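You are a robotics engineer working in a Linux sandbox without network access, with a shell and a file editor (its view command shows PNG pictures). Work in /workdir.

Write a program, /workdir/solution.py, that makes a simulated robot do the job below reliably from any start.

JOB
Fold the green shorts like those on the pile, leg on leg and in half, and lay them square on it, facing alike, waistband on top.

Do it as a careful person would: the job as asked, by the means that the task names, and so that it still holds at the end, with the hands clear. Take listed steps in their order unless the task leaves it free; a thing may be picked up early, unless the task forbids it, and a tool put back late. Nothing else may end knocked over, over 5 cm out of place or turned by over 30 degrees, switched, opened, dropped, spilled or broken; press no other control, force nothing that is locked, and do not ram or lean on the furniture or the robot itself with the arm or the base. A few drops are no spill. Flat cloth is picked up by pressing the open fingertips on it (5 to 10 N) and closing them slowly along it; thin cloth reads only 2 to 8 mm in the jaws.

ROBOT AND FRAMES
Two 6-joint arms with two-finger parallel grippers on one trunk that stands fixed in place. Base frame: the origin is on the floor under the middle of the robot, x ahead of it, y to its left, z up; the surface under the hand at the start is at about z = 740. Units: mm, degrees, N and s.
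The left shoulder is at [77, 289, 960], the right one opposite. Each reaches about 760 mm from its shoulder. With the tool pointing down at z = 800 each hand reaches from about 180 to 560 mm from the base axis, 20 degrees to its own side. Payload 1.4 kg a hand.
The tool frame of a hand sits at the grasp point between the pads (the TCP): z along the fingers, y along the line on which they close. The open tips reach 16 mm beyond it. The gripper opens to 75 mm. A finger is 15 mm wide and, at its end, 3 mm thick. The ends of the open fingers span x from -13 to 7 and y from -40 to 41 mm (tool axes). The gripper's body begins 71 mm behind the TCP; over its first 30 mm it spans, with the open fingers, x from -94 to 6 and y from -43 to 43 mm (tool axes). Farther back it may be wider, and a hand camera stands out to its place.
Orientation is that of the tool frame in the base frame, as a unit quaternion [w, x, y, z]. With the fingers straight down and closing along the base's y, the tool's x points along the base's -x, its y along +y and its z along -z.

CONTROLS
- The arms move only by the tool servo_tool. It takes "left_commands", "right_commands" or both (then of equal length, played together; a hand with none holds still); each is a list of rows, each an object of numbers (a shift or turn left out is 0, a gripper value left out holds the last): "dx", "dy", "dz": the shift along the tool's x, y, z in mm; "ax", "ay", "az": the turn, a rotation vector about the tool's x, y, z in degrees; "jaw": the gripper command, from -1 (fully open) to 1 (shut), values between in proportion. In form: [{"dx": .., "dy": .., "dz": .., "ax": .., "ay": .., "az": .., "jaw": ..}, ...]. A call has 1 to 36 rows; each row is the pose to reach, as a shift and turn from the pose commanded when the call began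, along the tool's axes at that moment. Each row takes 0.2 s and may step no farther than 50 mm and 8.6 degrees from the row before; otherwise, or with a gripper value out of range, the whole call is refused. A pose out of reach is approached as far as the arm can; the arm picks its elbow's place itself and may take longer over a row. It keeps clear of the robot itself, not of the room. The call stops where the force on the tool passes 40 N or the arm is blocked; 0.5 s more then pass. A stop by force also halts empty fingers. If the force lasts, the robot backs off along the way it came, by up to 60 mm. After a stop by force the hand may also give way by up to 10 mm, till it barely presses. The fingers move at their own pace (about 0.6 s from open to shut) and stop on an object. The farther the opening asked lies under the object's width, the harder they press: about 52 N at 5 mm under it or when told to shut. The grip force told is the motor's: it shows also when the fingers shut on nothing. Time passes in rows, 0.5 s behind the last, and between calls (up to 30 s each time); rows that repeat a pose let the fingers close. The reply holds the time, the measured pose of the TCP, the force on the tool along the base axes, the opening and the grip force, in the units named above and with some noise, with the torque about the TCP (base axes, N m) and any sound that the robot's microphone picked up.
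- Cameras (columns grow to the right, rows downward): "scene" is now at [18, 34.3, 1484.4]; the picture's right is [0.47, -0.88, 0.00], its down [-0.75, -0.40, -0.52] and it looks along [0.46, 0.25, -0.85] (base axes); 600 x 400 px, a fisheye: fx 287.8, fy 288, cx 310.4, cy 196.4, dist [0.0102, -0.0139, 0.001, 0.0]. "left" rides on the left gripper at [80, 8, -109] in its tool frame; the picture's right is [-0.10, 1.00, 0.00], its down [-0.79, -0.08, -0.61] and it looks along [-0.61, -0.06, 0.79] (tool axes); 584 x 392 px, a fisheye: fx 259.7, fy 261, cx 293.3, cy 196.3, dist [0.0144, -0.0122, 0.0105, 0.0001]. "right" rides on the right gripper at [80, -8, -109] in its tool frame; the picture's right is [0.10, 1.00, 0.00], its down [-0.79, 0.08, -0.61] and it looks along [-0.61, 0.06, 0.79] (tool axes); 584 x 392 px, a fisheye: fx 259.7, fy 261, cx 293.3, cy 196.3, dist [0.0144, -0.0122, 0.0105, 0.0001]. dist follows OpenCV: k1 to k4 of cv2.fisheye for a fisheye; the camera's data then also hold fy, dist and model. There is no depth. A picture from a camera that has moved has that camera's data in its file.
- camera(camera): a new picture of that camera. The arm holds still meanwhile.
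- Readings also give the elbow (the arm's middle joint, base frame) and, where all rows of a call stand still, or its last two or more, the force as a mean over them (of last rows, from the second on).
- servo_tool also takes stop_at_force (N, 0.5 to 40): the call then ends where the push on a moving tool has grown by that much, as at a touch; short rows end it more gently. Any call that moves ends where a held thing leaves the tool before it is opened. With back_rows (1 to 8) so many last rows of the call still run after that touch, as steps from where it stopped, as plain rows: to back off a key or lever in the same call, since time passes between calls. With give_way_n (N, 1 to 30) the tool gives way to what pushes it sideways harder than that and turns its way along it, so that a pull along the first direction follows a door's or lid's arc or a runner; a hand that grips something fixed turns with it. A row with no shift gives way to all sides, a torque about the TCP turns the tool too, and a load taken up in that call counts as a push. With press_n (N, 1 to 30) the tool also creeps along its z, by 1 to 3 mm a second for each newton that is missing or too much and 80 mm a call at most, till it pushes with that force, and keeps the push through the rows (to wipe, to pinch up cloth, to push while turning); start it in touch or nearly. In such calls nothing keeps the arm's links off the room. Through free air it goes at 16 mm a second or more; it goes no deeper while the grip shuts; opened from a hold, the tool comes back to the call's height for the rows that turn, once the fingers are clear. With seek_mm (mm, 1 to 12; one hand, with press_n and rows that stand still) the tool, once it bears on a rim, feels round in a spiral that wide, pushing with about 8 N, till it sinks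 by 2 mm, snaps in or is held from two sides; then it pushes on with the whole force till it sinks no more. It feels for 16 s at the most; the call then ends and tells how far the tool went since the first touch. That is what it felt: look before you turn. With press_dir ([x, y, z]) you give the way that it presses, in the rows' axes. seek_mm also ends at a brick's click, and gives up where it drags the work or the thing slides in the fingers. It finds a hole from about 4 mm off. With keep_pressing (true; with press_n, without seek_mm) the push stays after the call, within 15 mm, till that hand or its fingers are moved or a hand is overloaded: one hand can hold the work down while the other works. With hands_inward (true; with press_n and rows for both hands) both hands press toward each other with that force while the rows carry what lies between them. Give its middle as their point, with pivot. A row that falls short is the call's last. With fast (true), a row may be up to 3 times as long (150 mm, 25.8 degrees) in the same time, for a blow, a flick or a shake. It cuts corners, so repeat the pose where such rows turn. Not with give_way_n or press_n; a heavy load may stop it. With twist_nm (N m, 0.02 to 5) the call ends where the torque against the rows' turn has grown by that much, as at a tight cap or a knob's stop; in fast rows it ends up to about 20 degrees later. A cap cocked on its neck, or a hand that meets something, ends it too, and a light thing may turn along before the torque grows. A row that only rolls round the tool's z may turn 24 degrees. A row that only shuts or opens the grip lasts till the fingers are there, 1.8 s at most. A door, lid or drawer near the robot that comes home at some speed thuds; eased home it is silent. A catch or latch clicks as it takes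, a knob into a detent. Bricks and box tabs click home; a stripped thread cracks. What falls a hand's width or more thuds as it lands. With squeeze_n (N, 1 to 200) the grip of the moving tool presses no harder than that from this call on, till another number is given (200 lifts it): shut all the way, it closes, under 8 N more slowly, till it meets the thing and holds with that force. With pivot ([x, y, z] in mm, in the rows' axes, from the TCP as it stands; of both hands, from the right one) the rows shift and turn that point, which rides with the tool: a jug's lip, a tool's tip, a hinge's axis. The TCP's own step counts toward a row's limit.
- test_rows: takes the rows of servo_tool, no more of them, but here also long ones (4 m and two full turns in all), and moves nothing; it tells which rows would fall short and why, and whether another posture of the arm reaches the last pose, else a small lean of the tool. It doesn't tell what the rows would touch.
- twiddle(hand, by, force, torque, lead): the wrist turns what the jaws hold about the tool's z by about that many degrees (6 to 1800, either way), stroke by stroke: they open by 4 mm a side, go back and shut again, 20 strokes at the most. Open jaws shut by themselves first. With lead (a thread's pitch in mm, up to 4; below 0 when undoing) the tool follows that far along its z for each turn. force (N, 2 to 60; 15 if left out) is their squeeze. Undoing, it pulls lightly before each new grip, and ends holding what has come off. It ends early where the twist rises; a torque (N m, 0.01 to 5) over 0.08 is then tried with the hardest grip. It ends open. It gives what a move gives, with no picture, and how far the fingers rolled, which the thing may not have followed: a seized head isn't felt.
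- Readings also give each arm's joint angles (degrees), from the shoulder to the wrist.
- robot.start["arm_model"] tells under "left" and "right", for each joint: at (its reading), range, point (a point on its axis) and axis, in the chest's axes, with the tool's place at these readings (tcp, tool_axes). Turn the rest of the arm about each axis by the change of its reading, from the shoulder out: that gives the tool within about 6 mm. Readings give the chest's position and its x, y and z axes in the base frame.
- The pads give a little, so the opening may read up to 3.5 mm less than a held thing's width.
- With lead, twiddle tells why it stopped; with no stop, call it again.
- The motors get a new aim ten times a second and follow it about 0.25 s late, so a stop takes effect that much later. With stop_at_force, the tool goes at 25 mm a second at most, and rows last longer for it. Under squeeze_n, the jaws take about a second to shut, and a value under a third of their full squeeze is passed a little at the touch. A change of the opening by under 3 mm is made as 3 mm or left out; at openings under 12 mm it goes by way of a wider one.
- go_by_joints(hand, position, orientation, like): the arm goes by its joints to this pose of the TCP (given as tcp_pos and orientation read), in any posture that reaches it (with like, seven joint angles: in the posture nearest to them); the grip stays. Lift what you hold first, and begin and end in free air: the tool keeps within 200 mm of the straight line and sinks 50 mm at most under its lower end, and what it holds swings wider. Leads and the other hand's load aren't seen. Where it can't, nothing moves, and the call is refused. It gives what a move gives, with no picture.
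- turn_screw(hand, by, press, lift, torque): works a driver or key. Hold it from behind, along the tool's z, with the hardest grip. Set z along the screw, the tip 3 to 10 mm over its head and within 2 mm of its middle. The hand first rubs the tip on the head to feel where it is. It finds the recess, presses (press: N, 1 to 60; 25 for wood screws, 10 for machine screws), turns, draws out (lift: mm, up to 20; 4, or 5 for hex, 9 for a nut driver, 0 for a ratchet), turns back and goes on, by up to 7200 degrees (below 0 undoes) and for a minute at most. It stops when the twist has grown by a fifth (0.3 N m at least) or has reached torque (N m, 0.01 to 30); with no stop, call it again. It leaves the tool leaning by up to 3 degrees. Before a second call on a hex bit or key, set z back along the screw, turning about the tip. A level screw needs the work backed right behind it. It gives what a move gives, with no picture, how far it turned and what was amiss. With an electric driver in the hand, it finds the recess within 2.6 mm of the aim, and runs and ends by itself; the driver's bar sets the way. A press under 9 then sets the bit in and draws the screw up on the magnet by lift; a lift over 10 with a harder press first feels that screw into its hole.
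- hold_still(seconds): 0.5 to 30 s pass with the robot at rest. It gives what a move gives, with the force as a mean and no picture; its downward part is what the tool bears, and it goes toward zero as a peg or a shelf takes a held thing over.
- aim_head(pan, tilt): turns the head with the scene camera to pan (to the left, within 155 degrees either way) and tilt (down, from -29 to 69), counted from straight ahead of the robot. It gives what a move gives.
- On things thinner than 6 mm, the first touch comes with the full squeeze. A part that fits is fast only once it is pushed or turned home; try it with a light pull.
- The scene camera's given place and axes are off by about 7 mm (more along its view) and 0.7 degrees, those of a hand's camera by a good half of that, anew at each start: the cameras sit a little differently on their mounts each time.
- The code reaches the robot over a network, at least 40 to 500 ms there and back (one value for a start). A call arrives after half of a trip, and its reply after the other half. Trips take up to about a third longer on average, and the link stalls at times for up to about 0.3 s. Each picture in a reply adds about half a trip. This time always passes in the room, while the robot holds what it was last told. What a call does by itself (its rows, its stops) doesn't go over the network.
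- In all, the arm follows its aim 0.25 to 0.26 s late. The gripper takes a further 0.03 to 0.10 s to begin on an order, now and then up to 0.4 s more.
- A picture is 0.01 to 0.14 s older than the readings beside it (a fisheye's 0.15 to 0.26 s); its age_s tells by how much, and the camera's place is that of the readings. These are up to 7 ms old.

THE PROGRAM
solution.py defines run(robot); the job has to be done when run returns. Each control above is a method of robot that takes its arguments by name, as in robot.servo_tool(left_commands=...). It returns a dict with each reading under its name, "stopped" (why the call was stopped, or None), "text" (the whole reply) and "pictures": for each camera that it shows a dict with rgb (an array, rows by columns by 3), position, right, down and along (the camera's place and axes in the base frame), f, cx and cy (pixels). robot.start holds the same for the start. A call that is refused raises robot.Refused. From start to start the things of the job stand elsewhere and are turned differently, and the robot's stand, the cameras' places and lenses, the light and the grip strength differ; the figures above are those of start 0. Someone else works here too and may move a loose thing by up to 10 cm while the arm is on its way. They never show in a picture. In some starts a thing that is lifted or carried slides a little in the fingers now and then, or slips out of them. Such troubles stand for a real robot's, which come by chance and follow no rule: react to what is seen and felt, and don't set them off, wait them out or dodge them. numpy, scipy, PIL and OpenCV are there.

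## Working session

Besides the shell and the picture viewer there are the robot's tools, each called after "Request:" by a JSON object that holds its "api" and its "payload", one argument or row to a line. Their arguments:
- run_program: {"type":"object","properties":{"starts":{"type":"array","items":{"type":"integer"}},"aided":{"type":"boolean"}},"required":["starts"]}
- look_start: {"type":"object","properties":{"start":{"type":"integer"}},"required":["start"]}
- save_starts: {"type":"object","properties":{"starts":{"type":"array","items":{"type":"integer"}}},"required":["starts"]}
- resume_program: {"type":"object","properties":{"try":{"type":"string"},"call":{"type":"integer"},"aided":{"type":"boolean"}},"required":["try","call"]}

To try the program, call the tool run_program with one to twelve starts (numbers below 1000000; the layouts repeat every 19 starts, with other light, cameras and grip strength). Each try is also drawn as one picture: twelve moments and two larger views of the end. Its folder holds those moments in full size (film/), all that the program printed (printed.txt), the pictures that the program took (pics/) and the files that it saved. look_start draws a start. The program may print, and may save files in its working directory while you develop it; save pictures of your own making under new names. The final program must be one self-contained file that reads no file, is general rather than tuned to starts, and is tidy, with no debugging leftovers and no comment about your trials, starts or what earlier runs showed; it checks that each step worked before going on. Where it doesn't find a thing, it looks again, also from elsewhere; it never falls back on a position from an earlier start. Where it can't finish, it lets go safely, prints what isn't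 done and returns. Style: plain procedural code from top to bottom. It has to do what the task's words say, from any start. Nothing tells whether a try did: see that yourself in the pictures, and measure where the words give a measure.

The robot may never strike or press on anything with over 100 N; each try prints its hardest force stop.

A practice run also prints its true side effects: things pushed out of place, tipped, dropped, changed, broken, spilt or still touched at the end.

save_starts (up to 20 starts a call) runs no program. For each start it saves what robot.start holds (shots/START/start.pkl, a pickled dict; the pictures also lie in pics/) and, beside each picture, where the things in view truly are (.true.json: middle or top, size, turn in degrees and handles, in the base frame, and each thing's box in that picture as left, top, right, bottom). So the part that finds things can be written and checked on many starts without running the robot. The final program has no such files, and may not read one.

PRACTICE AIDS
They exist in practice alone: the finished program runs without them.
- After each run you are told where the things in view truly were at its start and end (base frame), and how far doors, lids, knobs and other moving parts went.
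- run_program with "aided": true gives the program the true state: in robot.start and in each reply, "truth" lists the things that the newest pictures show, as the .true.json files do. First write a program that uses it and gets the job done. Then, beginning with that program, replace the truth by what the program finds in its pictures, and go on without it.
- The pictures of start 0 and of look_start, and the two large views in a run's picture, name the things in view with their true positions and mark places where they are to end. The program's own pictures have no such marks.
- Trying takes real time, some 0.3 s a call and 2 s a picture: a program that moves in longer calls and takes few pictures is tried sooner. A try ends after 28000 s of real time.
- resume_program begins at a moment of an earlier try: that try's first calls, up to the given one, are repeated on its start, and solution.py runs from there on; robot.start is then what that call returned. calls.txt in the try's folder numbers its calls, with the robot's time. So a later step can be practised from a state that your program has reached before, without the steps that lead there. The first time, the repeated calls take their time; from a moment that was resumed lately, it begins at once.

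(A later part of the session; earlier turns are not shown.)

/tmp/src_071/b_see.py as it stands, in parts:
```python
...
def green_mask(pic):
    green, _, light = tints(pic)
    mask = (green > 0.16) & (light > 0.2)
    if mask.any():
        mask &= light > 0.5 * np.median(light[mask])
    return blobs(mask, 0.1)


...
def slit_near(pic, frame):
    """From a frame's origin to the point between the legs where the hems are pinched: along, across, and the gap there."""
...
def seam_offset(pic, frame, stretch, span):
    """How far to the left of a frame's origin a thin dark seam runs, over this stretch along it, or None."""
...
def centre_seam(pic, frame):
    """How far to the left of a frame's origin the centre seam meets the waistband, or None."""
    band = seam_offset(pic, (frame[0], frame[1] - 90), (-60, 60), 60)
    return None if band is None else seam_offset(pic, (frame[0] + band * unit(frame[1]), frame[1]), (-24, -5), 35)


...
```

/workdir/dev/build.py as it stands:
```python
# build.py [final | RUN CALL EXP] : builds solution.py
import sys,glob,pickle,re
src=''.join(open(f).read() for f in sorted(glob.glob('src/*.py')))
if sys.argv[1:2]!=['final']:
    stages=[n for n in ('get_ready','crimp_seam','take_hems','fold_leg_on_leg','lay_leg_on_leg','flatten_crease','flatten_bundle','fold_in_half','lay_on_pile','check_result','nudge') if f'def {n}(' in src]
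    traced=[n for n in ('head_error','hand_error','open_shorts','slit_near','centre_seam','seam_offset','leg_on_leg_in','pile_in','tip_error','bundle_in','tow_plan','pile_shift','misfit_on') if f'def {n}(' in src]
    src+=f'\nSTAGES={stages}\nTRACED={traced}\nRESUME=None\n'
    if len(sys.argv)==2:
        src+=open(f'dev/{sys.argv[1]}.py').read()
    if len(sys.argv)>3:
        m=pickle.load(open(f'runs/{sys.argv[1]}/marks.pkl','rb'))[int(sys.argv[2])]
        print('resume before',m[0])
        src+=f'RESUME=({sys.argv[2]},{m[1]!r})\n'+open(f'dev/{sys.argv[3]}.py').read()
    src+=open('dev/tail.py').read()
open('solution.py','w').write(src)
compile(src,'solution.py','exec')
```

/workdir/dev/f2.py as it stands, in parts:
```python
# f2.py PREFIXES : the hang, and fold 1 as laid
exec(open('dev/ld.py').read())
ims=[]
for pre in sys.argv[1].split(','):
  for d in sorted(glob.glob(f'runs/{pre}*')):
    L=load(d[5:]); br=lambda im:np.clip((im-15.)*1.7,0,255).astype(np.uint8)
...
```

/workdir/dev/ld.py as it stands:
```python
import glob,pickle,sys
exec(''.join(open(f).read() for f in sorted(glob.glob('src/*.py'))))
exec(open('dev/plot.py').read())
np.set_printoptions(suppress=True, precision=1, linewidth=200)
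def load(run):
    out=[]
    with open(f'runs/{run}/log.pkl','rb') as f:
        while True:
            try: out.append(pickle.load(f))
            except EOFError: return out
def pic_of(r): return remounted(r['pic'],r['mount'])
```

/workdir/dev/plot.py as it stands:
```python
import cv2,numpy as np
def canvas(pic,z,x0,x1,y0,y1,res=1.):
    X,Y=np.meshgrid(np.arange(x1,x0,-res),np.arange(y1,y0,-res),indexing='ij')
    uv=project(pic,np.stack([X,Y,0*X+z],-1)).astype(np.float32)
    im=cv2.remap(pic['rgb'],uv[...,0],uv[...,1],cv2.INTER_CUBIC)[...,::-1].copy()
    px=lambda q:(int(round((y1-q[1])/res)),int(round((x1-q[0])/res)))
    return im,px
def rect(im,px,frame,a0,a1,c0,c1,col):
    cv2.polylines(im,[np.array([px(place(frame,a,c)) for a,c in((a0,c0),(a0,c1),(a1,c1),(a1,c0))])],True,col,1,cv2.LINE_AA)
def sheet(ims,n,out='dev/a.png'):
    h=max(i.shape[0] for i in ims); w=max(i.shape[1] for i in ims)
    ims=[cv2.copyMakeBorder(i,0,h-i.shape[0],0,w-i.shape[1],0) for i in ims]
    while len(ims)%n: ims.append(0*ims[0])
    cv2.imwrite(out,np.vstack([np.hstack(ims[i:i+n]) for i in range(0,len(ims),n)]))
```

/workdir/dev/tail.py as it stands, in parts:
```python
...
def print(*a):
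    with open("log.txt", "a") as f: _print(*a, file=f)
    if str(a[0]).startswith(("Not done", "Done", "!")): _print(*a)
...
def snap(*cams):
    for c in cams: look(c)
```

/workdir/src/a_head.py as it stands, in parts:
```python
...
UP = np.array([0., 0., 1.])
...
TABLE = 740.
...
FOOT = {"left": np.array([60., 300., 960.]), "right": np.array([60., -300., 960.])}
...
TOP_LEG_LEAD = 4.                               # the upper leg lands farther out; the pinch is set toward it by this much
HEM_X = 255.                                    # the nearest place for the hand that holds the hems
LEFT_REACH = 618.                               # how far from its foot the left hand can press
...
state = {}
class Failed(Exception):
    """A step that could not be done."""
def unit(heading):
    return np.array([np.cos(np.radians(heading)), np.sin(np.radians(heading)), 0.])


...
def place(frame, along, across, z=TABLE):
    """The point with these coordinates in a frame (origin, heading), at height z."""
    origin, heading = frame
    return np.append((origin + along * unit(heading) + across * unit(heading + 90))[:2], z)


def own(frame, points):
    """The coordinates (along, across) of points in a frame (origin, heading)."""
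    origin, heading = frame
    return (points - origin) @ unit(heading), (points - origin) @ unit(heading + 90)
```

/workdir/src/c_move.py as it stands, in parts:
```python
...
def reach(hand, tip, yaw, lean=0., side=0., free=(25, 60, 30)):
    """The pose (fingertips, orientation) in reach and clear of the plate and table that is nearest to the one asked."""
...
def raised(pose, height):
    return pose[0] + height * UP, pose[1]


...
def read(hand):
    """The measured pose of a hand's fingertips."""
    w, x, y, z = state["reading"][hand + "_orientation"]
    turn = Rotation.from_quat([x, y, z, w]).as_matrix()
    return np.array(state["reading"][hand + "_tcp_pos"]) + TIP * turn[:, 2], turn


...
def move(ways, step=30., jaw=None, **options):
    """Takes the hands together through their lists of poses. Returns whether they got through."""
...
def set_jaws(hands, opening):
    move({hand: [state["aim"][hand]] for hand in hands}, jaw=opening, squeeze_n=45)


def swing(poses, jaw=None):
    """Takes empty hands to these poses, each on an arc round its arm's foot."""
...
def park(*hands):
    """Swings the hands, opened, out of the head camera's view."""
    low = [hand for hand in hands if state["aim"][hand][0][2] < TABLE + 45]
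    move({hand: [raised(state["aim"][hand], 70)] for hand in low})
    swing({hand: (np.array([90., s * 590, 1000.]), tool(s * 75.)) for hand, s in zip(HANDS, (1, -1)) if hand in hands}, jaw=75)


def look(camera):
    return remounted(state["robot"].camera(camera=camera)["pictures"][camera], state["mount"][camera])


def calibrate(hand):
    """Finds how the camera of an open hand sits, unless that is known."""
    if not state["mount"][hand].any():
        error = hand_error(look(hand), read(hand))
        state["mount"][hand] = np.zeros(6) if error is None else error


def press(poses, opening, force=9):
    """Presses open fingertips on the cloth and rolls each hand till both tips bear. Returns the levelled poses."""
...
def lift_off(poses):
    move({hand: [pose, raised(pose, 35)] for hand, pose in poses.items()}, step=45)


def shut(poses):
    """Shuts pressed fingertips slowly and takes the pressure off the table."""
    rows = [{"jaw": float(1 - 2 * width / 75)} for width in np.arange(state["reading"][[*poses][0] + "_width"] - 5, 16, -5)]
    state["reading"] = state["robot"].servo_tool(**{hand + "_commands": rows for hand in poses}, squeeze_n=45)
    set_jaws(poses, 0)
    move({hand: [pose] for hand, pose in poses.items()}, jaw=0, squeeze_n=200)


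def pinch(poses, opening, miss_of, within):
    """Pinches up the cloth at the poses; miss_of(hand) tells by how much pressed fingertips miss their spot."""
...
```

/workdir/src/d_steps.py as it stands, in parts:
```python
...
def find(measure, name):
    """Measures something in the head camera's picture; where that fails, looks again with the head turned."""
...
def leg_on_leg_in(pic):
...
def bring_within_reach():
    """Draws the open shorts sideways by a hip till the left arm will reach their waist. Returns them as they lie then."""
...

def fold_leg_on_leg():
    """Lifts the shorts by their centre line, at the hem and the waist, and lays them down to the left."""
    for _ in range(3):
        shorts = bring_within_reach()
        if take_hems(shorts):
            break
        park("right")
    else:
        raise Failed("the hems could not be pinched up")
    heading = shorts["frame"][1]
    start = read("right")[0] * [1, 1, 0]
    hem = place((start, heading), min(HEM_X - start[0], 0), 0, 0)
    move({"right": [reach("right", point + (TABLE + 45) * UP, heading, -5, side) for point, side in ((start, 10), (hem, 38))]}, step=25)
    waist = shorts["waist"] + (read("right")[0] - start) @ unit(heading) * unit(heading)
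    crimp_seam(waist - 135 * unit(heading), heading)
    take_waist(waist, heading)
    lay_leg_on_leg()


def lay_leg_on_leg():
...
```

```bash
cd /workdir; cat runs/052_start1/log.txt | sed -n '/take_hems/,/flatten_crease/p' | cut -c1-220
```

```text
===== take_hems after call 9
  10 servo t=24.6 [7s] R [329  44 817] [2 0 0] F=[-3 -4 -1] M=0.03 w=75.0 g=0  
  11 look#3 right
      hand_error [6.3, -1.3, -1.7, 0.0, 0.2, 0.1]
  12 look#4 right
      slit_near [3.2, 12.4, 58.9]
  13 servo t=26.1 [1s] R [330  50 777] [2 0 1] F=[2 1 0] M=-0.03 w=75.0 g=0  
  14 servo t=27.5 [5s] R [329  42 744] [2 0 0] F=[-2 -1  8] M=-0.23 w=74.9 g=0  
  15 servo t=28.3 [5s] R [330  42 743] [ 2 -1  2] F=[ 2  2 10] M=-0.34 w=74.9 g=0  
  16 servo t=29.1 [5s] R [330  42 743] [2 0 3] F=[ 2  4 11] M=0.46 w=74.8 g=0  
  17 servo t=30.0 [5s] R [329  42 742] [ 2 -1  3] F=[-4 -2  9] M=0.22 w=74.9 g=0  
  18 servo t=30.8 [5s] R [329  43 742] [ 2 -1  2] F=[-1 -1  8] M=-0.08 w=74.9 g=0  
  19 look#5 right
        TRUTH green shorts {'centre': [519, 56, 742], 'top_z': 757, 'own_corners': [[264, 357, 742], [303, -276, 745], [767, -131, 745], [749, 263, 750]], 'neck': [759, 68, 742]}
      slit_near [8.6, 10.7, 60.9]
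  20 servo t=32.1 [6s] R [326  41 764] [ 2 -2  2] F=[ 2  1 -1] M=-0.03 w=75.0 g=0  
  21 servo t=33.1 [1s] R [339  61 774] [2 0 4] F=[0 0 0] M=-0.03 w=75.0 g=0  
  22 servo t=34.5 [6s] R [339  54 743] [2 0 2] F=[-2 -1  9] M=-0.21 w=74.9 g=0  
  23 servo t=35.4 [7s] R [339  54 743] [ 2 -1  3] F=[ 2  3 12] M=0.21 w=75.0 g=0  
  24 look#6 right
        TRUTH green shorts {'centre': [519, 56, 742], 'top_z': 757, 'own_corners': [[264, 357, 742], [303, -276, 745], [767, -131, 745], [749, 263, 749]], 'neck': [759, 68, 742]}
      slit_near [-10.9, -0.1, 57.0]
  25 servo t=37.6 [23s] R [339  52 743] [2 0 3] F=[ 1 -1 10] M=0.07 w=19.5 g=2  
  26 servo t=38.6 [9s] R [335  49 761] [ 2 -1  3] F=[-1  0 -2] M=0.01 w=19.2 g=0  
  27 servo t=39.7 [1s] R [327  50 763] [ 2 -1  4] F=[0 0 0] M=0.02 w=75.0 g=0  
  28 servo t=41.1 [6s] R [328  46 743] [2 0 3] F=[ 0  1 11] M=0.07 w=75.0 g=0  
  29 look#7 right
        TRUTH green shorts {'centre': [513, 55, 742], 'top_z': 757, 'own_corners': [[250, 324, 744], [278, -244, 743], [759, -131, 745], [741, 263, 750]], 'neck': [758, 68, 742]}
      slit_near [-3.4, 5.8, 2.8]
  30 servo t=47.0 [48s] R [328  49 743] [2 0 4] F=[ 0  2 10] M=0.04 w=4.7 g=9  
  31 servo t=48.0 [12s] R [328  49 745] [2 0 4] F=[ 0 -2  3] M=0.04 w=4.5 g=8  
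  32 servo t=49.9 [19s] R [257  49 778] [  2 -12  37] F=[ 4  2 -1] M=0.08 w=4.5 g=8  
  33 servo t=55.4 [50s] L [634  65 810] [ 2 33 -1] F=[-5  2  0] M=0.02 w=74.6 g=0  
  34 look#8 left
        TRUTH green shorts {'centre': [437, 51, 745], 'top_z': 793, 'own_corners': [[171, 283, 743], [184, -203, 743], [673, -135, 745], [664, 253, 750]], 'neck': [690, 59, 742]}
      hand_error None
  35 look#9 left
      centre_seam -9.5
  36 servo t=56.9 [10s] L [631  54 765] [ 1 35  0] F=[ 2 -2 -1] M=0.00 w=49.6 g=0  
  37 servo t=58.9 [18s] L [624  55 742] [ 1 32  1] F=[-7  4 12] M=0.26 w=49.5 g=0  
  38 servo t=59.8 [7s] L [626  56 743] [ 1 33  0] F=[-2 -1 13] M=-0.02 w=49.5 g=0  
  39 servo t=61.0 [11s] L [623  56 755] [ 1 33 -1] F=[ 4 -2 -1] M=-0.03 w=49.6 g=0  
  40 servo t=62.0 [12s] L [630  51 766] [ 1 35 -2] F=[0 0 0] M=-0.03 w=49.6 g=0  
  41 servo t=64.0 [17s] L [623  53 742] [ 0 32  0] F=[-7  3 13] M=-0.05 w=49.6 g=0  
  42 servo t=66.5 [22s] L [626  51 742] [ 0 33 -1] F=[-5  2 12] M=0.04 w=3.6 g=50  
  43 servo t=67.7 [11s] L [627  50 746] [ 1 34 -1] F=[-6  2  6] M=-0.00 w=3.5 g=50  
  44 servo t=70.7 [25s] L [616  23 964] [ 6 49 -2] F=[-1  0 -1] M=0.03 w=3.5 g=50 | R [ 275  -56 1025] [12 -4 24] F=[-1  0 -5] M=-0.02 w=4.5 g=8  
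  45 servo t=76.1 [40s] L [613 301 766] [ 10  29 -30] F=[-4 -2  0] M=-0.03 w=3.4 g=50 | R [263 240 771] [ 8 -5 25] F=[-4 -6  0] M=0.03 w=4.5 g=8  
  46 servo t=77.2 [9s] L [613 302 766] [ 10  29 -30] F=[-2 -1  0] M=-0.01 w=36.4 g=0 | R [264 241 771] [ 8 -5 25] F=[ 0 -1  0] M=0.03 w=36.5 g=0  
  47 servo t=79.3 [11s] L [609 340 840] [  9  29 -10] F=[ 4  0 -1] M=0.03 w=36.4 g=0 | R [259 262 837] [ 9  8 24] F=[ 0  1 -1] M=0.00 w=36.5 g=0  
  48 servo t=86.3 [8s] L [ 92 592 995] [75  0 -1] F=[0 1 0] M=0.01 w=75.0 g=0 | R [  92 -595  997] [-75   0   0] F=[ 1 -3  1] M=-0.01 w=75.0 g=0  
  49 look#10 scene
        TRUTH green shorts {'centre': [451, 173, 746], 'top_z': 764, 'own_corners': [[224, -2, 741], [230, -22, 752], [694, 139, 763], [687, 142, 743]], 'neck': [672, 323, 751]}
      leg_on_leg_in {'frame': [[664.5, 320.1, 0.0], 5.5], 'length': 469.1, 'width': 298.1}
===== flatten_crease after call 49
```

```bash
cd /workdir; cat > dev/f4.py <<'E'
# f4.py RUNS : the right hand's view after the drag and the left hand's before the waist pinch
exec(open('dev/ld.py').read())
ims=[]
for run in sys.argv[1].split(','):
    L=load(run)
    i=[k for k,r in enumerate(L) if r['cam']=='left' and r['stage'] in('take_hems','fold_leg_on_leg')][0]
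    for r in (L[i-1],L[i]):
        im=r['pic']['rgb'][:,:,::-1]
        im=cv2.resize(im,(475,319),interpolation=cv2.INTER_AREA).astype(float)
        im=np.clip((im-20)*110/np.median(im[green_mask(dict(rgb=im[:,:,::-1].astype(np.uint8)))]-20),0,255).astype(np.uint8)
        cv2.putText(im,f"{run} c{r['n']} {r['cam']}",(4,14),0,0.5,(0,0,255),1); ims.append(im)
sheet(ims,4)
E
python3 dev/f4.py 069_start3,069_start4,069_start7,069_start8,069_start13,069_start6
```

```text
(no output)
```

View /workdir/dev/a.png

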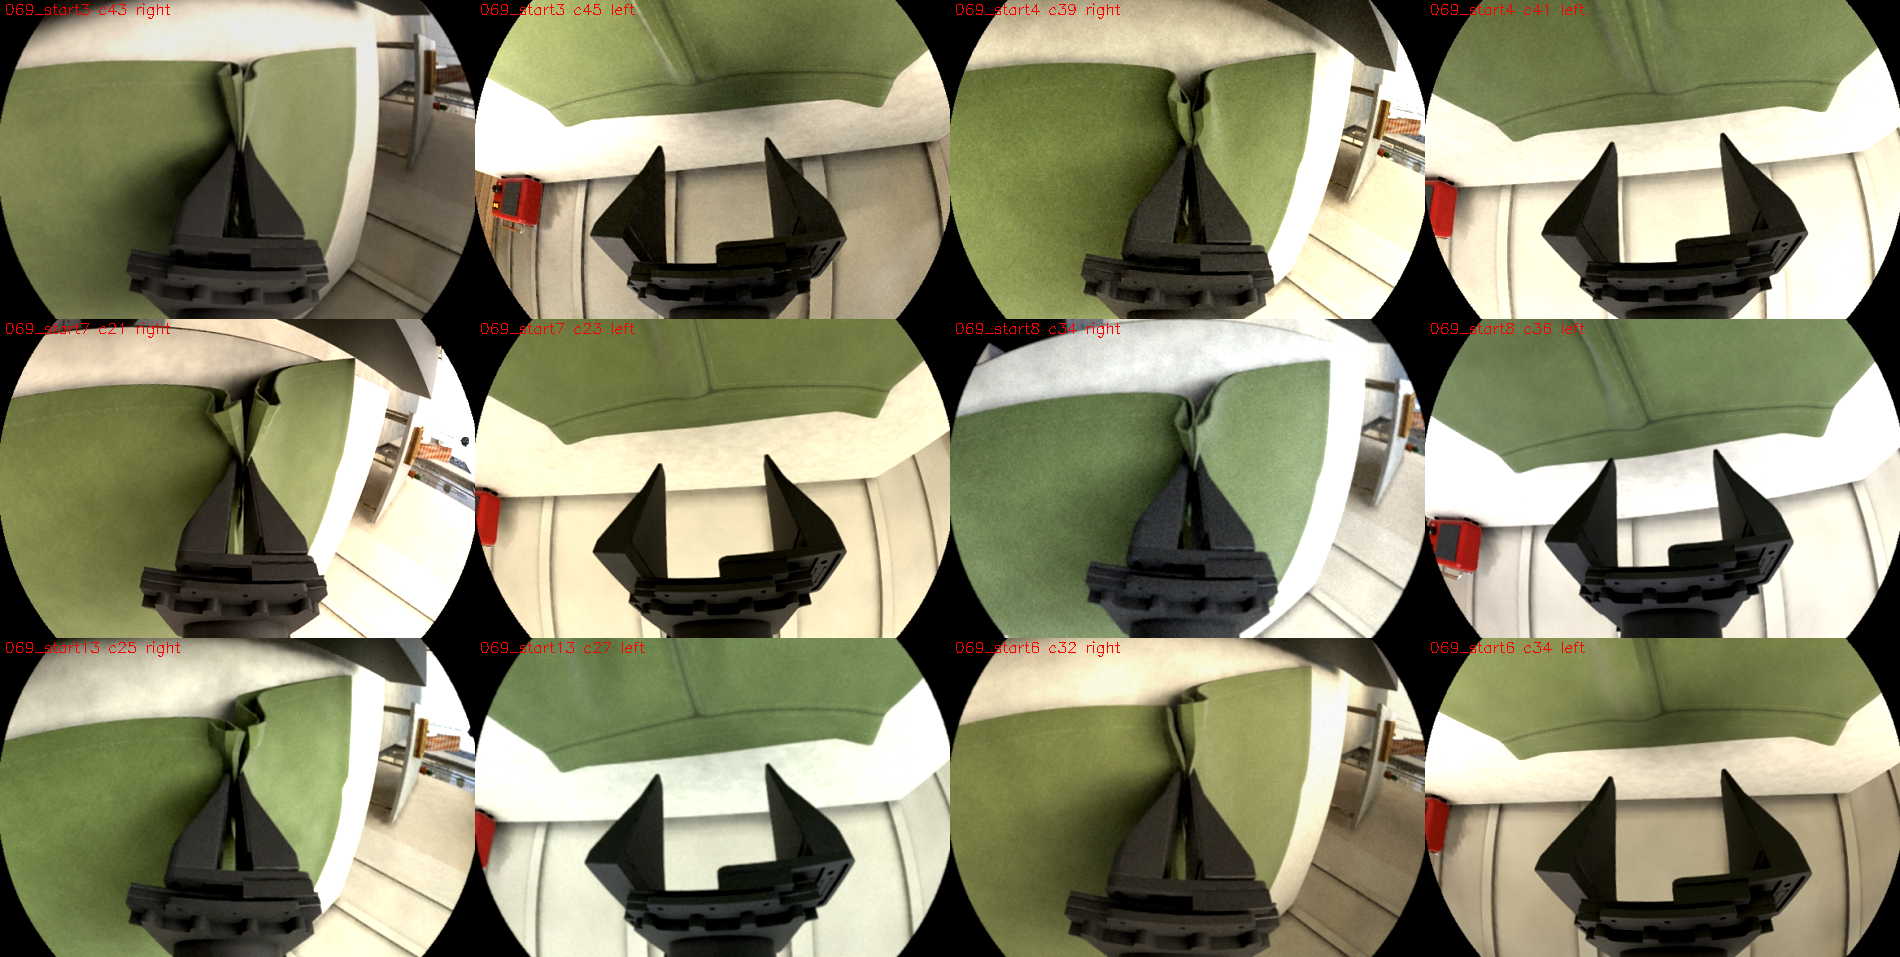

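```bash
cd /workdir; for d in runs/069_* runs/052_*; do echo $d $(stat -c %w $d/marks.pkl | cut -c12-19) $(stat -c %w $d/log.txt | cut -c12-19) $(stat -c %y $d/log.txt | cut -c12-19) $(ls -l --time-style=full-iso $d/pics | awk 'NR>1{print substr($7,1,8)}' | sort | sed -n '1p;$p') $(grep -o '\[[0-9]*s\]' $d/log.txt | tr -d '[]s' | paste -sd+ | bc); done; nproc; free -g; diff /tmp/src_071/d_steps.py src/d_steps.py
```

```text
runs/069_start13 20:46:56 20:46:56 21:07:17 00:00:00 00:00:00
runs/069_start3 20:46:56 20:46:56 21:08:18 00:00:00 00:00:00
runs/069_start4 20:46:54 20:46:54 21:07:53 00:00:00 00:00:00
runs/069_start6 20:46:56 20:46:56 21:07:53 00:00:00 00:00:00
runs/069_start7 20:46:52 20:46:52 21:08:08 00:00:00 00:00:00
runs/069_start8 20:46:57 20:46:57 21:08:04 00:00:00 00:00:00
runs/052_start1 18:45:59 18:45:59 19:08:34 00:00:00 00:00:00
runs/052_start13 18:45:59 18:45:59 19:07:49 00:00:00 00:00:00
runs/052_start2 18:45:58 18:45:58 19:09:41 00:00:00 00:00:00
runs/052_start8 18:46:00 18:46:00 19:11:45 00:00:00 00:00:00
2
               total        used        free      shared  buff/cache   available
Mem:               3           0           3           0           0           3
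Swap:              0           0           0
87c87
<     swing({"right": raised(pose, 70)})
---
>     swing({"right": raised(pose, 70)}, jaw=75)
110a111,124
> def crimp_seam(spot, heading):
>     """Pinches a ridge into the centre seam at this spot, for the fold to follow."""
>     pose = reach("left", spot + 2 * UP, heading, free=(12, 50, 0))
>     swing({"left": raised(pose, 70)})
>     calibrate("left")
>     pinch({"left": pose}, 44, lambda hand: (seam_offset(look(hand), (read(hand)[0], heading), (-20, 10), 24) or 0) * unit(heading + 90), 2.5)
>     look("left")
>     pose = state["aim"]["left"]
>     move({"left": [raised(pose, 45), raised(pose, 20)]}, step=15)
>     set_jaws(["left"], 24)
>     move({"left": [raised(pose, 80)]})
>     look("left")
> 
> 
114c128
<     swing({"left": raised(reach("left", spot, heading, free=(12, 50, 0)), 60)})
---
>     swing({"left": raised(reach("left", spot, heading, free=(12, 50, 0)), 60)}, jaw=75)
121c135
<     if not pinch({"left": pose}, 50, lambda hand: -own((spot, heading), read(hand)[0])[1] * unit(heading + 90), 4):
---
>     if not pinch({"left": pose}, 44, lambda hand: -own((spot, heading), read(hand)[0])[1] * unit(heading + 90), 4):
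143c157,159
<     take_waist(shorts["waist"] + (read("right")[0] - start) @ unit(heading) * unit(heading), heading)
---
>     waist = shorts["waist"] + (read("right")[0] - start) @ unit(heading) * unit(heading)
>     crimp_seam(waist - 135 * unit(heading), heading)
>     take_waist(waist, heading)
173,186c189,198
< def flatten_crease(width):
<     """Strokes the upper leg out toward the crease, ever lower till the shorts lie this wide, and presses the crease flat."""
<     folded = find(leg_on_leg_in, "the shorts, folded leg on leg")
<     for height in (22, 17, 13):
<         frame = folded["frame"]
<         way = [reach("left", place(frame, along, across, TABLE + z), frame[1], free=(40, 50, 0))
<                for along in (-150, -215, -280, -345) for across, z in ((-70, 50), (-70, height), (5, height), (5, 55))]
<         swing({"left": raised(way[0], 25)}, jaw=0)
<         move({"left": way}, step=25)
<         park("left")
<         folded = find(leg_on_leg_in, "the shorts, folded leg on leg")
<         if folded["width"] > width:
<             break
<     pat("left", [place(folded["frame"], along, -10, TABLE + 2) for along in np.linspace(-20, -275, 6)], folded["frame"][1])
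---
> def flatten_crease():
>     """Strokes the upper leg lightly out toward the crease and presses the crease flat."""
>     frame = find(leg_on_leg_in, "the shorts, folded leg on leg")["frame"]
>     way = [reach("left", place(frame, along, across, TABLE + z), frame[1], free=(40, 50, 0))
>            for along in (-150, -215, -280, -345) for across, z in ((-70, 50), (-70, 22), (5, 22), (5, 55))]
>     swing({"left": raised(way[0], 25)}, jaw=0)
>     move({"left": way}, step=25)
>     park("left")
>     frame = find(leg_on_leg_in, "the shorts, folded leg on leg")["frame"]
>     pat("left", [place(frame, along, -10, TABLE + 2) for along in np.linspace(-20, -275, 6)], frame[1])
317c329
<         flatten_crease(294)
---
>         flatten_crease()bash: bc: command not found
bash: bc: command not found
bash: bc: command not found
bash: bc: command not found
bash: bc: command not found
bash: bc: command not found
bash: bc: command not found
bash: bc: command not found
bash: bc: command not found
bash: bc: command not found
```

```bash
cd /workdir; python3 - <<'E'
s=open('src/d_steps.py').read()
s=s.replace('''    waist = shorts["waist"] + (read("right")[0] - start) @ unit(heading) * unit(heading)
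    crimp_seam(waist - 135 * unit(heading), heading)
    take_waist(waist, heading)
''','''    take_waist(shorts["waist"] + (read("right")[0] - start) @ unit(heading) * unit(heading), heading)
''')
open('src/d_steps.py','w').write(s)
E
cat > dev/y3.py <<'E'
import os, re, json
_n = re.search(r"start(\d+)", os.getcwd())
P = dict(crimp=None, waist_first=False, hem_open=75, waist_open=44, hem_grip=52., waist_grip=55., lean=-8, slack=0, lift=0)
exec(open("/workdir/dev/variants.py").read())
P.update(VARIANTS.get(int(_n.group(1)) if _n else -1, {}))
HEM_GRIP, WAIST_GRIP = P["hem_grip"], P["waist_grip"]

def crimp_seam(spot, heading, opening):
    pose = reach("left", spot + 2 * UP, heading, free=(12, 50, 0))
    swing({"left": raised(pose, 70)})
    calibrate("left")
    pinch({"left": pose}, opening, lambda hand: (seam_offset(look(hand), (read(hand)[0], heading), (-20, 10), 24) or 0) * unit(heading + 90), 2.5)
    pose = state["aim"]["left"]
    if P["lift"]: move({"left": [raised(pose, P["lift"]), raised(pose, 8)]}, step=15)
    set_jaws(["left"], 20)
    move({"left": [raised(pose, 80)]})

def take_hems(shorts):
    heading = shorts["frame"][1]
    pose = reach("right", shorts["hem"] + 2 * UP, heading, free=(12, 50, 0))
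    swing({"right": raised(pose, 70)}, jaw=75)
    calibrate("right")
    opening = 75
    for _ in range(9):
        pose = press({"right": pose}, opening)["right"]
        slit = slit_near(look("right"), (read("right")[0], heading))
        if slit is None:
            break
        along, across, gap = slit
        if gap < 8 and abs(across) < 3 and abs(along) < 12 and opening == P["hem_open"]:
            shut({"right": pose})
            if state["reading"]["right_width"] > 3:
                return True
            set_jaws(["right"], 30)
        elif gap >= 8 and abs(across) + gap / 2 < opening / 2 - 3.5 and abs(along) < 20:
            set_jaws(["right"], opening - min(gap - 3, 56))
            gap = max(gap - 56, 3)
        opening = P["hem_open"] if gap < 8 else 75
        lift_off({"right": pose})
        pose = place((pose[0], heading), along if abs(along) > 6 else 0, across, pose[0][2]), pose[1]
    lift_off({"right": pose})
    return False

def take_waist(spot, heading):
    spot = spot - max(np.linalg.norm((spot - FOOT["left"])[:2]) - LEFT_REACH, 0) * unit(heading) + 2 * UP
    swing({"left": raised(reach("left", spot, heading, free=(12, 50, 0)), 60)}, jaw=75)
    calibrate("left")
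    below = place((read("left")[0], heading), 0, 0, TABLE + 6)
    seam = centre_seam(look("left"), (below, heading))
    if seam is not None:
        spot = place((spot, heading), 0, seam + own((spot, heading), below)[1] - TOP_LEG_LEAD, spot[2])
    pose = reach("left", spot, heading, free=(12, 50, 0))
    if not pinch({"left": pose}, P["waist_open"], lambda hand: -own((spot, heading), read(hand)[0])[1] * unit(heading + 90), 4):
        raise Failed("the waist could not be pinched up")

def fold_leg_on_leg():
    print("P", P)
    shorts = bring_within_reach()
    heading = shorts["frame"][1]
    if P["crimp"]:
        crimp_seam(place(shorts["frame"], P["crimp"][0], 0), heading, P["crimp"][1])
        park("left")
        shorts = find(open_shorts, "the open shorts")
    if P["waist_first"]:
        take_waist(shorts["waist"], heading)
        shorts["hem"] = shorts["hem"]
    if not take_hems(shorts):
        raise Failed("the hems could not be pinched up")
    snap("scene")
    if not P["waist_first"]:
        start = read("right")[0] * [1, 1, 0]
        hem = place((start, heading), min(HEM_X - start[0], 0), 0, 0)
        move({"right": [reach("right", point + (TABLE + 45) * UP, heading, -5, side) for point, side in ((start, 10), (hem, 38))]}, step=25)
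        take_waist(shorts["waist"] + (read("right")[0] - start) @ unit(heading) * unit(heading), heading)
    lay_leg_on_leg()

def check_grips(*a): snap("scene")

def flatten_crease():
    folded = find(leg_on_leg_in, "the shorts, folded leg on leg")
    state["stage"]="fold_in_half"
    pose = reach("left", place(folded["frame"],-250,-28,TABLE+4), folded["frame"][1] - 90, 18, free=(12, 50, 0))
    swing({"left": raised(pose, 90)})
    look("left")
    raise Failed("end of experiment")
E
cat > dev/variants.py <<'E'
VARIANTS = {13: dict(crimp=(-170, 36)), 32: dict(waist_first=True), 51: dict(hem_open=44), 70: dict(crimp=(-170, 36), hem_open=44)}
E
python3 - <<'E'
s=open('/workdir/dev/y3.py').read()
s=s.replace('exec(open("/workdir/dev/variants.py").read())','#VARIANTS#')
open('/workdir/dev/y3.py','w').write(s)
s=open('/workdir/dev/build.py').read()
s=s.replace("    src+=open('dev/tail.py').read()","    src=src.replace('#VARIANTS#',open('dev/variants.py').read())\n    src+=open('dev/tail.py').read()")
open('/workdir/dev/build.py','w').write(s)
E
python3 dev/build.py y3
```

```text
(no output)
```

Request:
{"api": "run_program", "payload": {
  "starts": [13,32,51,70],
  "aided": true
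}}

```text
start 13: the program ran to its end; ended at 104 s after 61 calls; force stops 0; side effects: none; picture: runs/080_start13/film.png
truly, at the start (base frame, mm): green shorts middle [456.0, 137.0, 743.0], its own corners (two of the hem, then the upper outer ends) [[204.0, 443.0, 746.0], [233.0, -190.0, 746.0], [706.0, -50.0, 747.0], [688.0, 342.0, 751.0]], the middle of its top edge [698.0, 148.0, 742.0], 100% lying open
truly, at the end (base frame, mm): green shorts middle [441.0, 191.0, 747.0], its own corners (two of the hem, then the upper outer ends) [[202.0, 58.0, 741.0], [215.0, 8.0, 744.0], [686.0, 142.0, 745.0], [604.0, 231.0, 747.0]], the middle of its top edge [671.0, 331.0, 746.0], 51% lying open; folded beige shorts middle [364.0, -491.0, 764.0], turned -112.0 degrees; folded blue shorts middle [370.0, -477.0, 748.0], turned -115.0 degrees
Not done: end of experiment

start 32: the program ran to its end; ended at 30 s after 17 calls; force stops 0; side effects: porch shorts is still touched; picture: runs/080_start32/film.png
truly, at the start (base frame, mm): green shorts middle [456.0, 137.0, 743.0], its own corners (two of the hem, then the upper outer ends) [[204.0, 443.0, 746.0], [233.0, -190.0, 746.0], [706.0, -50.0, 747.0], [688.0, 342.0, 751.0]], the middle of its top edge [698.0, 148.0, 742.0], 100% lying open
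truly, at the end (base frame, mm): green shorts middle [468.0, 135.0, 743.0], its own corners (two of the hem, then the upper outer ends) [[225.0, 441.0, 744.0], [246.0, -186.0, 744.0], [717.0, -37.0, 745.0], [702.0, 319.0, 751.0]], the middle of its top edge [703.0, 147.0, 760.0], 99% lying open
Not done: an arm was held up on its way

start 51: the program ran to its end; ended at 90 s after 49 calls; force stops 0; side effects: none; picture: runs/080_start51/film.png
truly, at the start (base frame, mm): green shorts middle [456.0, 137.0, 743.0], its own corners (two of the hem, then the upper outer ends) [[204.0, 443.0, 746.0], [233.0, -191.0, 746.0], [706.0, -50.0, 747.0], [688.0, 342.0, 751.0]], the middle of its top edge [698.0, 148.0, 742.0], 100% lying open
truly, at the end (base frame, mm): green shorts middle [440.0, 177.0, 745.0], its own corners (two of the hem, then the upper outer ends) [[195.0, 12.0, 742.0], [214.0, -9.0, 748.0], [687.0, 128.0, 764.0], [672.0, 136.0, 746.0]], the middle of its top edge [669.0, 321.0, 749.0], 53% lying open; folded beige shorts middle [364.0, -492.0, 764.0], turned -112.0 degrees; folded blue shorts middle [370.0, -477.0, 748.0], turned -115.0 degrees
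Not done: end of experiment

start 70: the program ran to its end; ended at 105 s after 69 calls; force stops 0; side effects: none; picture: runs/080_start70/film.png
truly, at the start (base frame, mm): green shorts middle [456.0, 137.0, 743.0], its own corners (two of the hem, then the upper outer ends) [[204.0, 443.0, 746.0], [233.0, -191.0, 746.0], [706.0, -50.0, 747.0], [688.0, 342.0, 751.0]], the middle of its top edge [698.0, 148.0, 742.0], 100% lying open
truly, at the end (base frame, mm): green shorts middle [449.0, 179.0, 746.0], its own corners (two of the hem, then the upper outer ends) [[214.0, 19.0, 741.0], [225.0, -10.0, 749.0], [696.0, 131.0, 752.0], [677.0, 146.0, 742.0]], the middle of its top edge [675.0, 326.0, 750.0], 52% lying open; folded beige shorts middle [364.0, -492.0, 764.0], turned -112.0 degrees; folded blue shorts middle [370.0, -477.0, 748.0], turned -115.0 degrees
Not done: end of experiment
```

```bash
cd /workdir; cat > dev/f5.py <<'E'
# f5.py PREFIXES : after the hem pinch, the hang, and fold 1 as laid
exec(open('dev/ld.py').read())
ims=[]
for pre in sys.argv[1].split(','):
  for d in sorted(glob.glob(f'runs/{pre}*')):
    L=load(d[5:]); br=lambda im:np.clip((im-15.)*1.6,0,255).astype(np.uint8)
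    try:
        i=[k for k,r in enumerate(L) if r['stage']=='lay_leg_on_leg' and r['cam']=='scene'][0]
        r=[r for r in L if r['stage']=='flatten_crease'][0]
    except IndexError: continue
    H=380
    a=br(cv2.resize(L[i]['pic']['rgb'][90:290,240:390,::-1],(285,H),interpolation=cv2.INTER_CUBIC))
    pre_=[q for q in L[:i] if q['cam']=='scene']
    p=br(canvas(pic_of(pre_[-1]),748,170,720,-120,380,550/H)[0]) if pre_ else np.zeros((H,345,3),np.uint8)
    g,px=canvas(pic_of(r),748,170,720,-40,380,550/H); g=br(g)
    cv2.putText(g,d[5:],(4,14),0,0.5,(0,0,255),1)
    f=leg_on_leg_in(pic_of(r)); t=[t for q in L[:L.index(r)+1] for t in q['truth'] or [] if t['name']=='green shorts'][-1] if False else [t for t in r['truth'] if t['name']=='green shorts'][0]
    Q=np.array(own(f['frame'],np.array([*t['own_corners'],t['neck']],float))).T
    print(d[5:],f"W {f['width']:.0f} L {f['length']:.0f} h {f['frame'][1]}",' '.join(f'({x:.0f},{c:.0f})' for x,c in Q),'top',t['top_z'],'|',[l for l in open(d+'/log.txt') if l.startswith('V ')])
    r=[r for r in L if r['stage']=='fold_in_half' and r['cam']=='left'][0]
    im=br(cv2.resize(r['pic']['rgb'][:300,:,::-1],(740,H),interpolation=cv2.INTER_CUBIC))
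    n=min(len(g),len(p),H); ims.append(np.hstack([p[:n],a[:n],g[:n],im[:n]]))
sheet(ims,1)
E
python3 dev/f5.py 080; tail -5 runs/080_start32/log.txt | cut -c1-400
```

```text
080_start13 W 299 L 477 h 3.0 (-480,-250) (-470,-300) (7,-191) (-70,-98) (2,-2) top 763.0 | []
080_start51 W 297 L 484 h 3.5 (-488,-275) (-470,-297) (10,-189) (-4,-180) (4,4) top 766.0 | []
080_start70 W 305 L 482 h 4.0 (-480,-275) (-471,-305) (8,-197) (-10,-181) (1,-1) top 768.0 | []
  15 servo t=23.4 [11s] L [644 143 744] [ 1 28 -1] F=[-4  1 14] M=-0.00 w=7.0 g=46  
  16 servo t=24.6 [11s] L [647 141 748] [ 1 29 -1] F=[0 0 2] M=-0.02 w=6.8 g=45  
===== take_hems after call 16
  17 servo t=30.2 [33s] R [339  70 830] [-4 -6  1] F=[-4 -4 -1] M=-0.02 w=75.0 g=0  TEXT right hand out of reach, approached as far as the arm can: row 25 (row 25: the arm would meet the other arm; short by 43.0 mm and 3.0 degrees)
Not done: an arm was held up on its way
```

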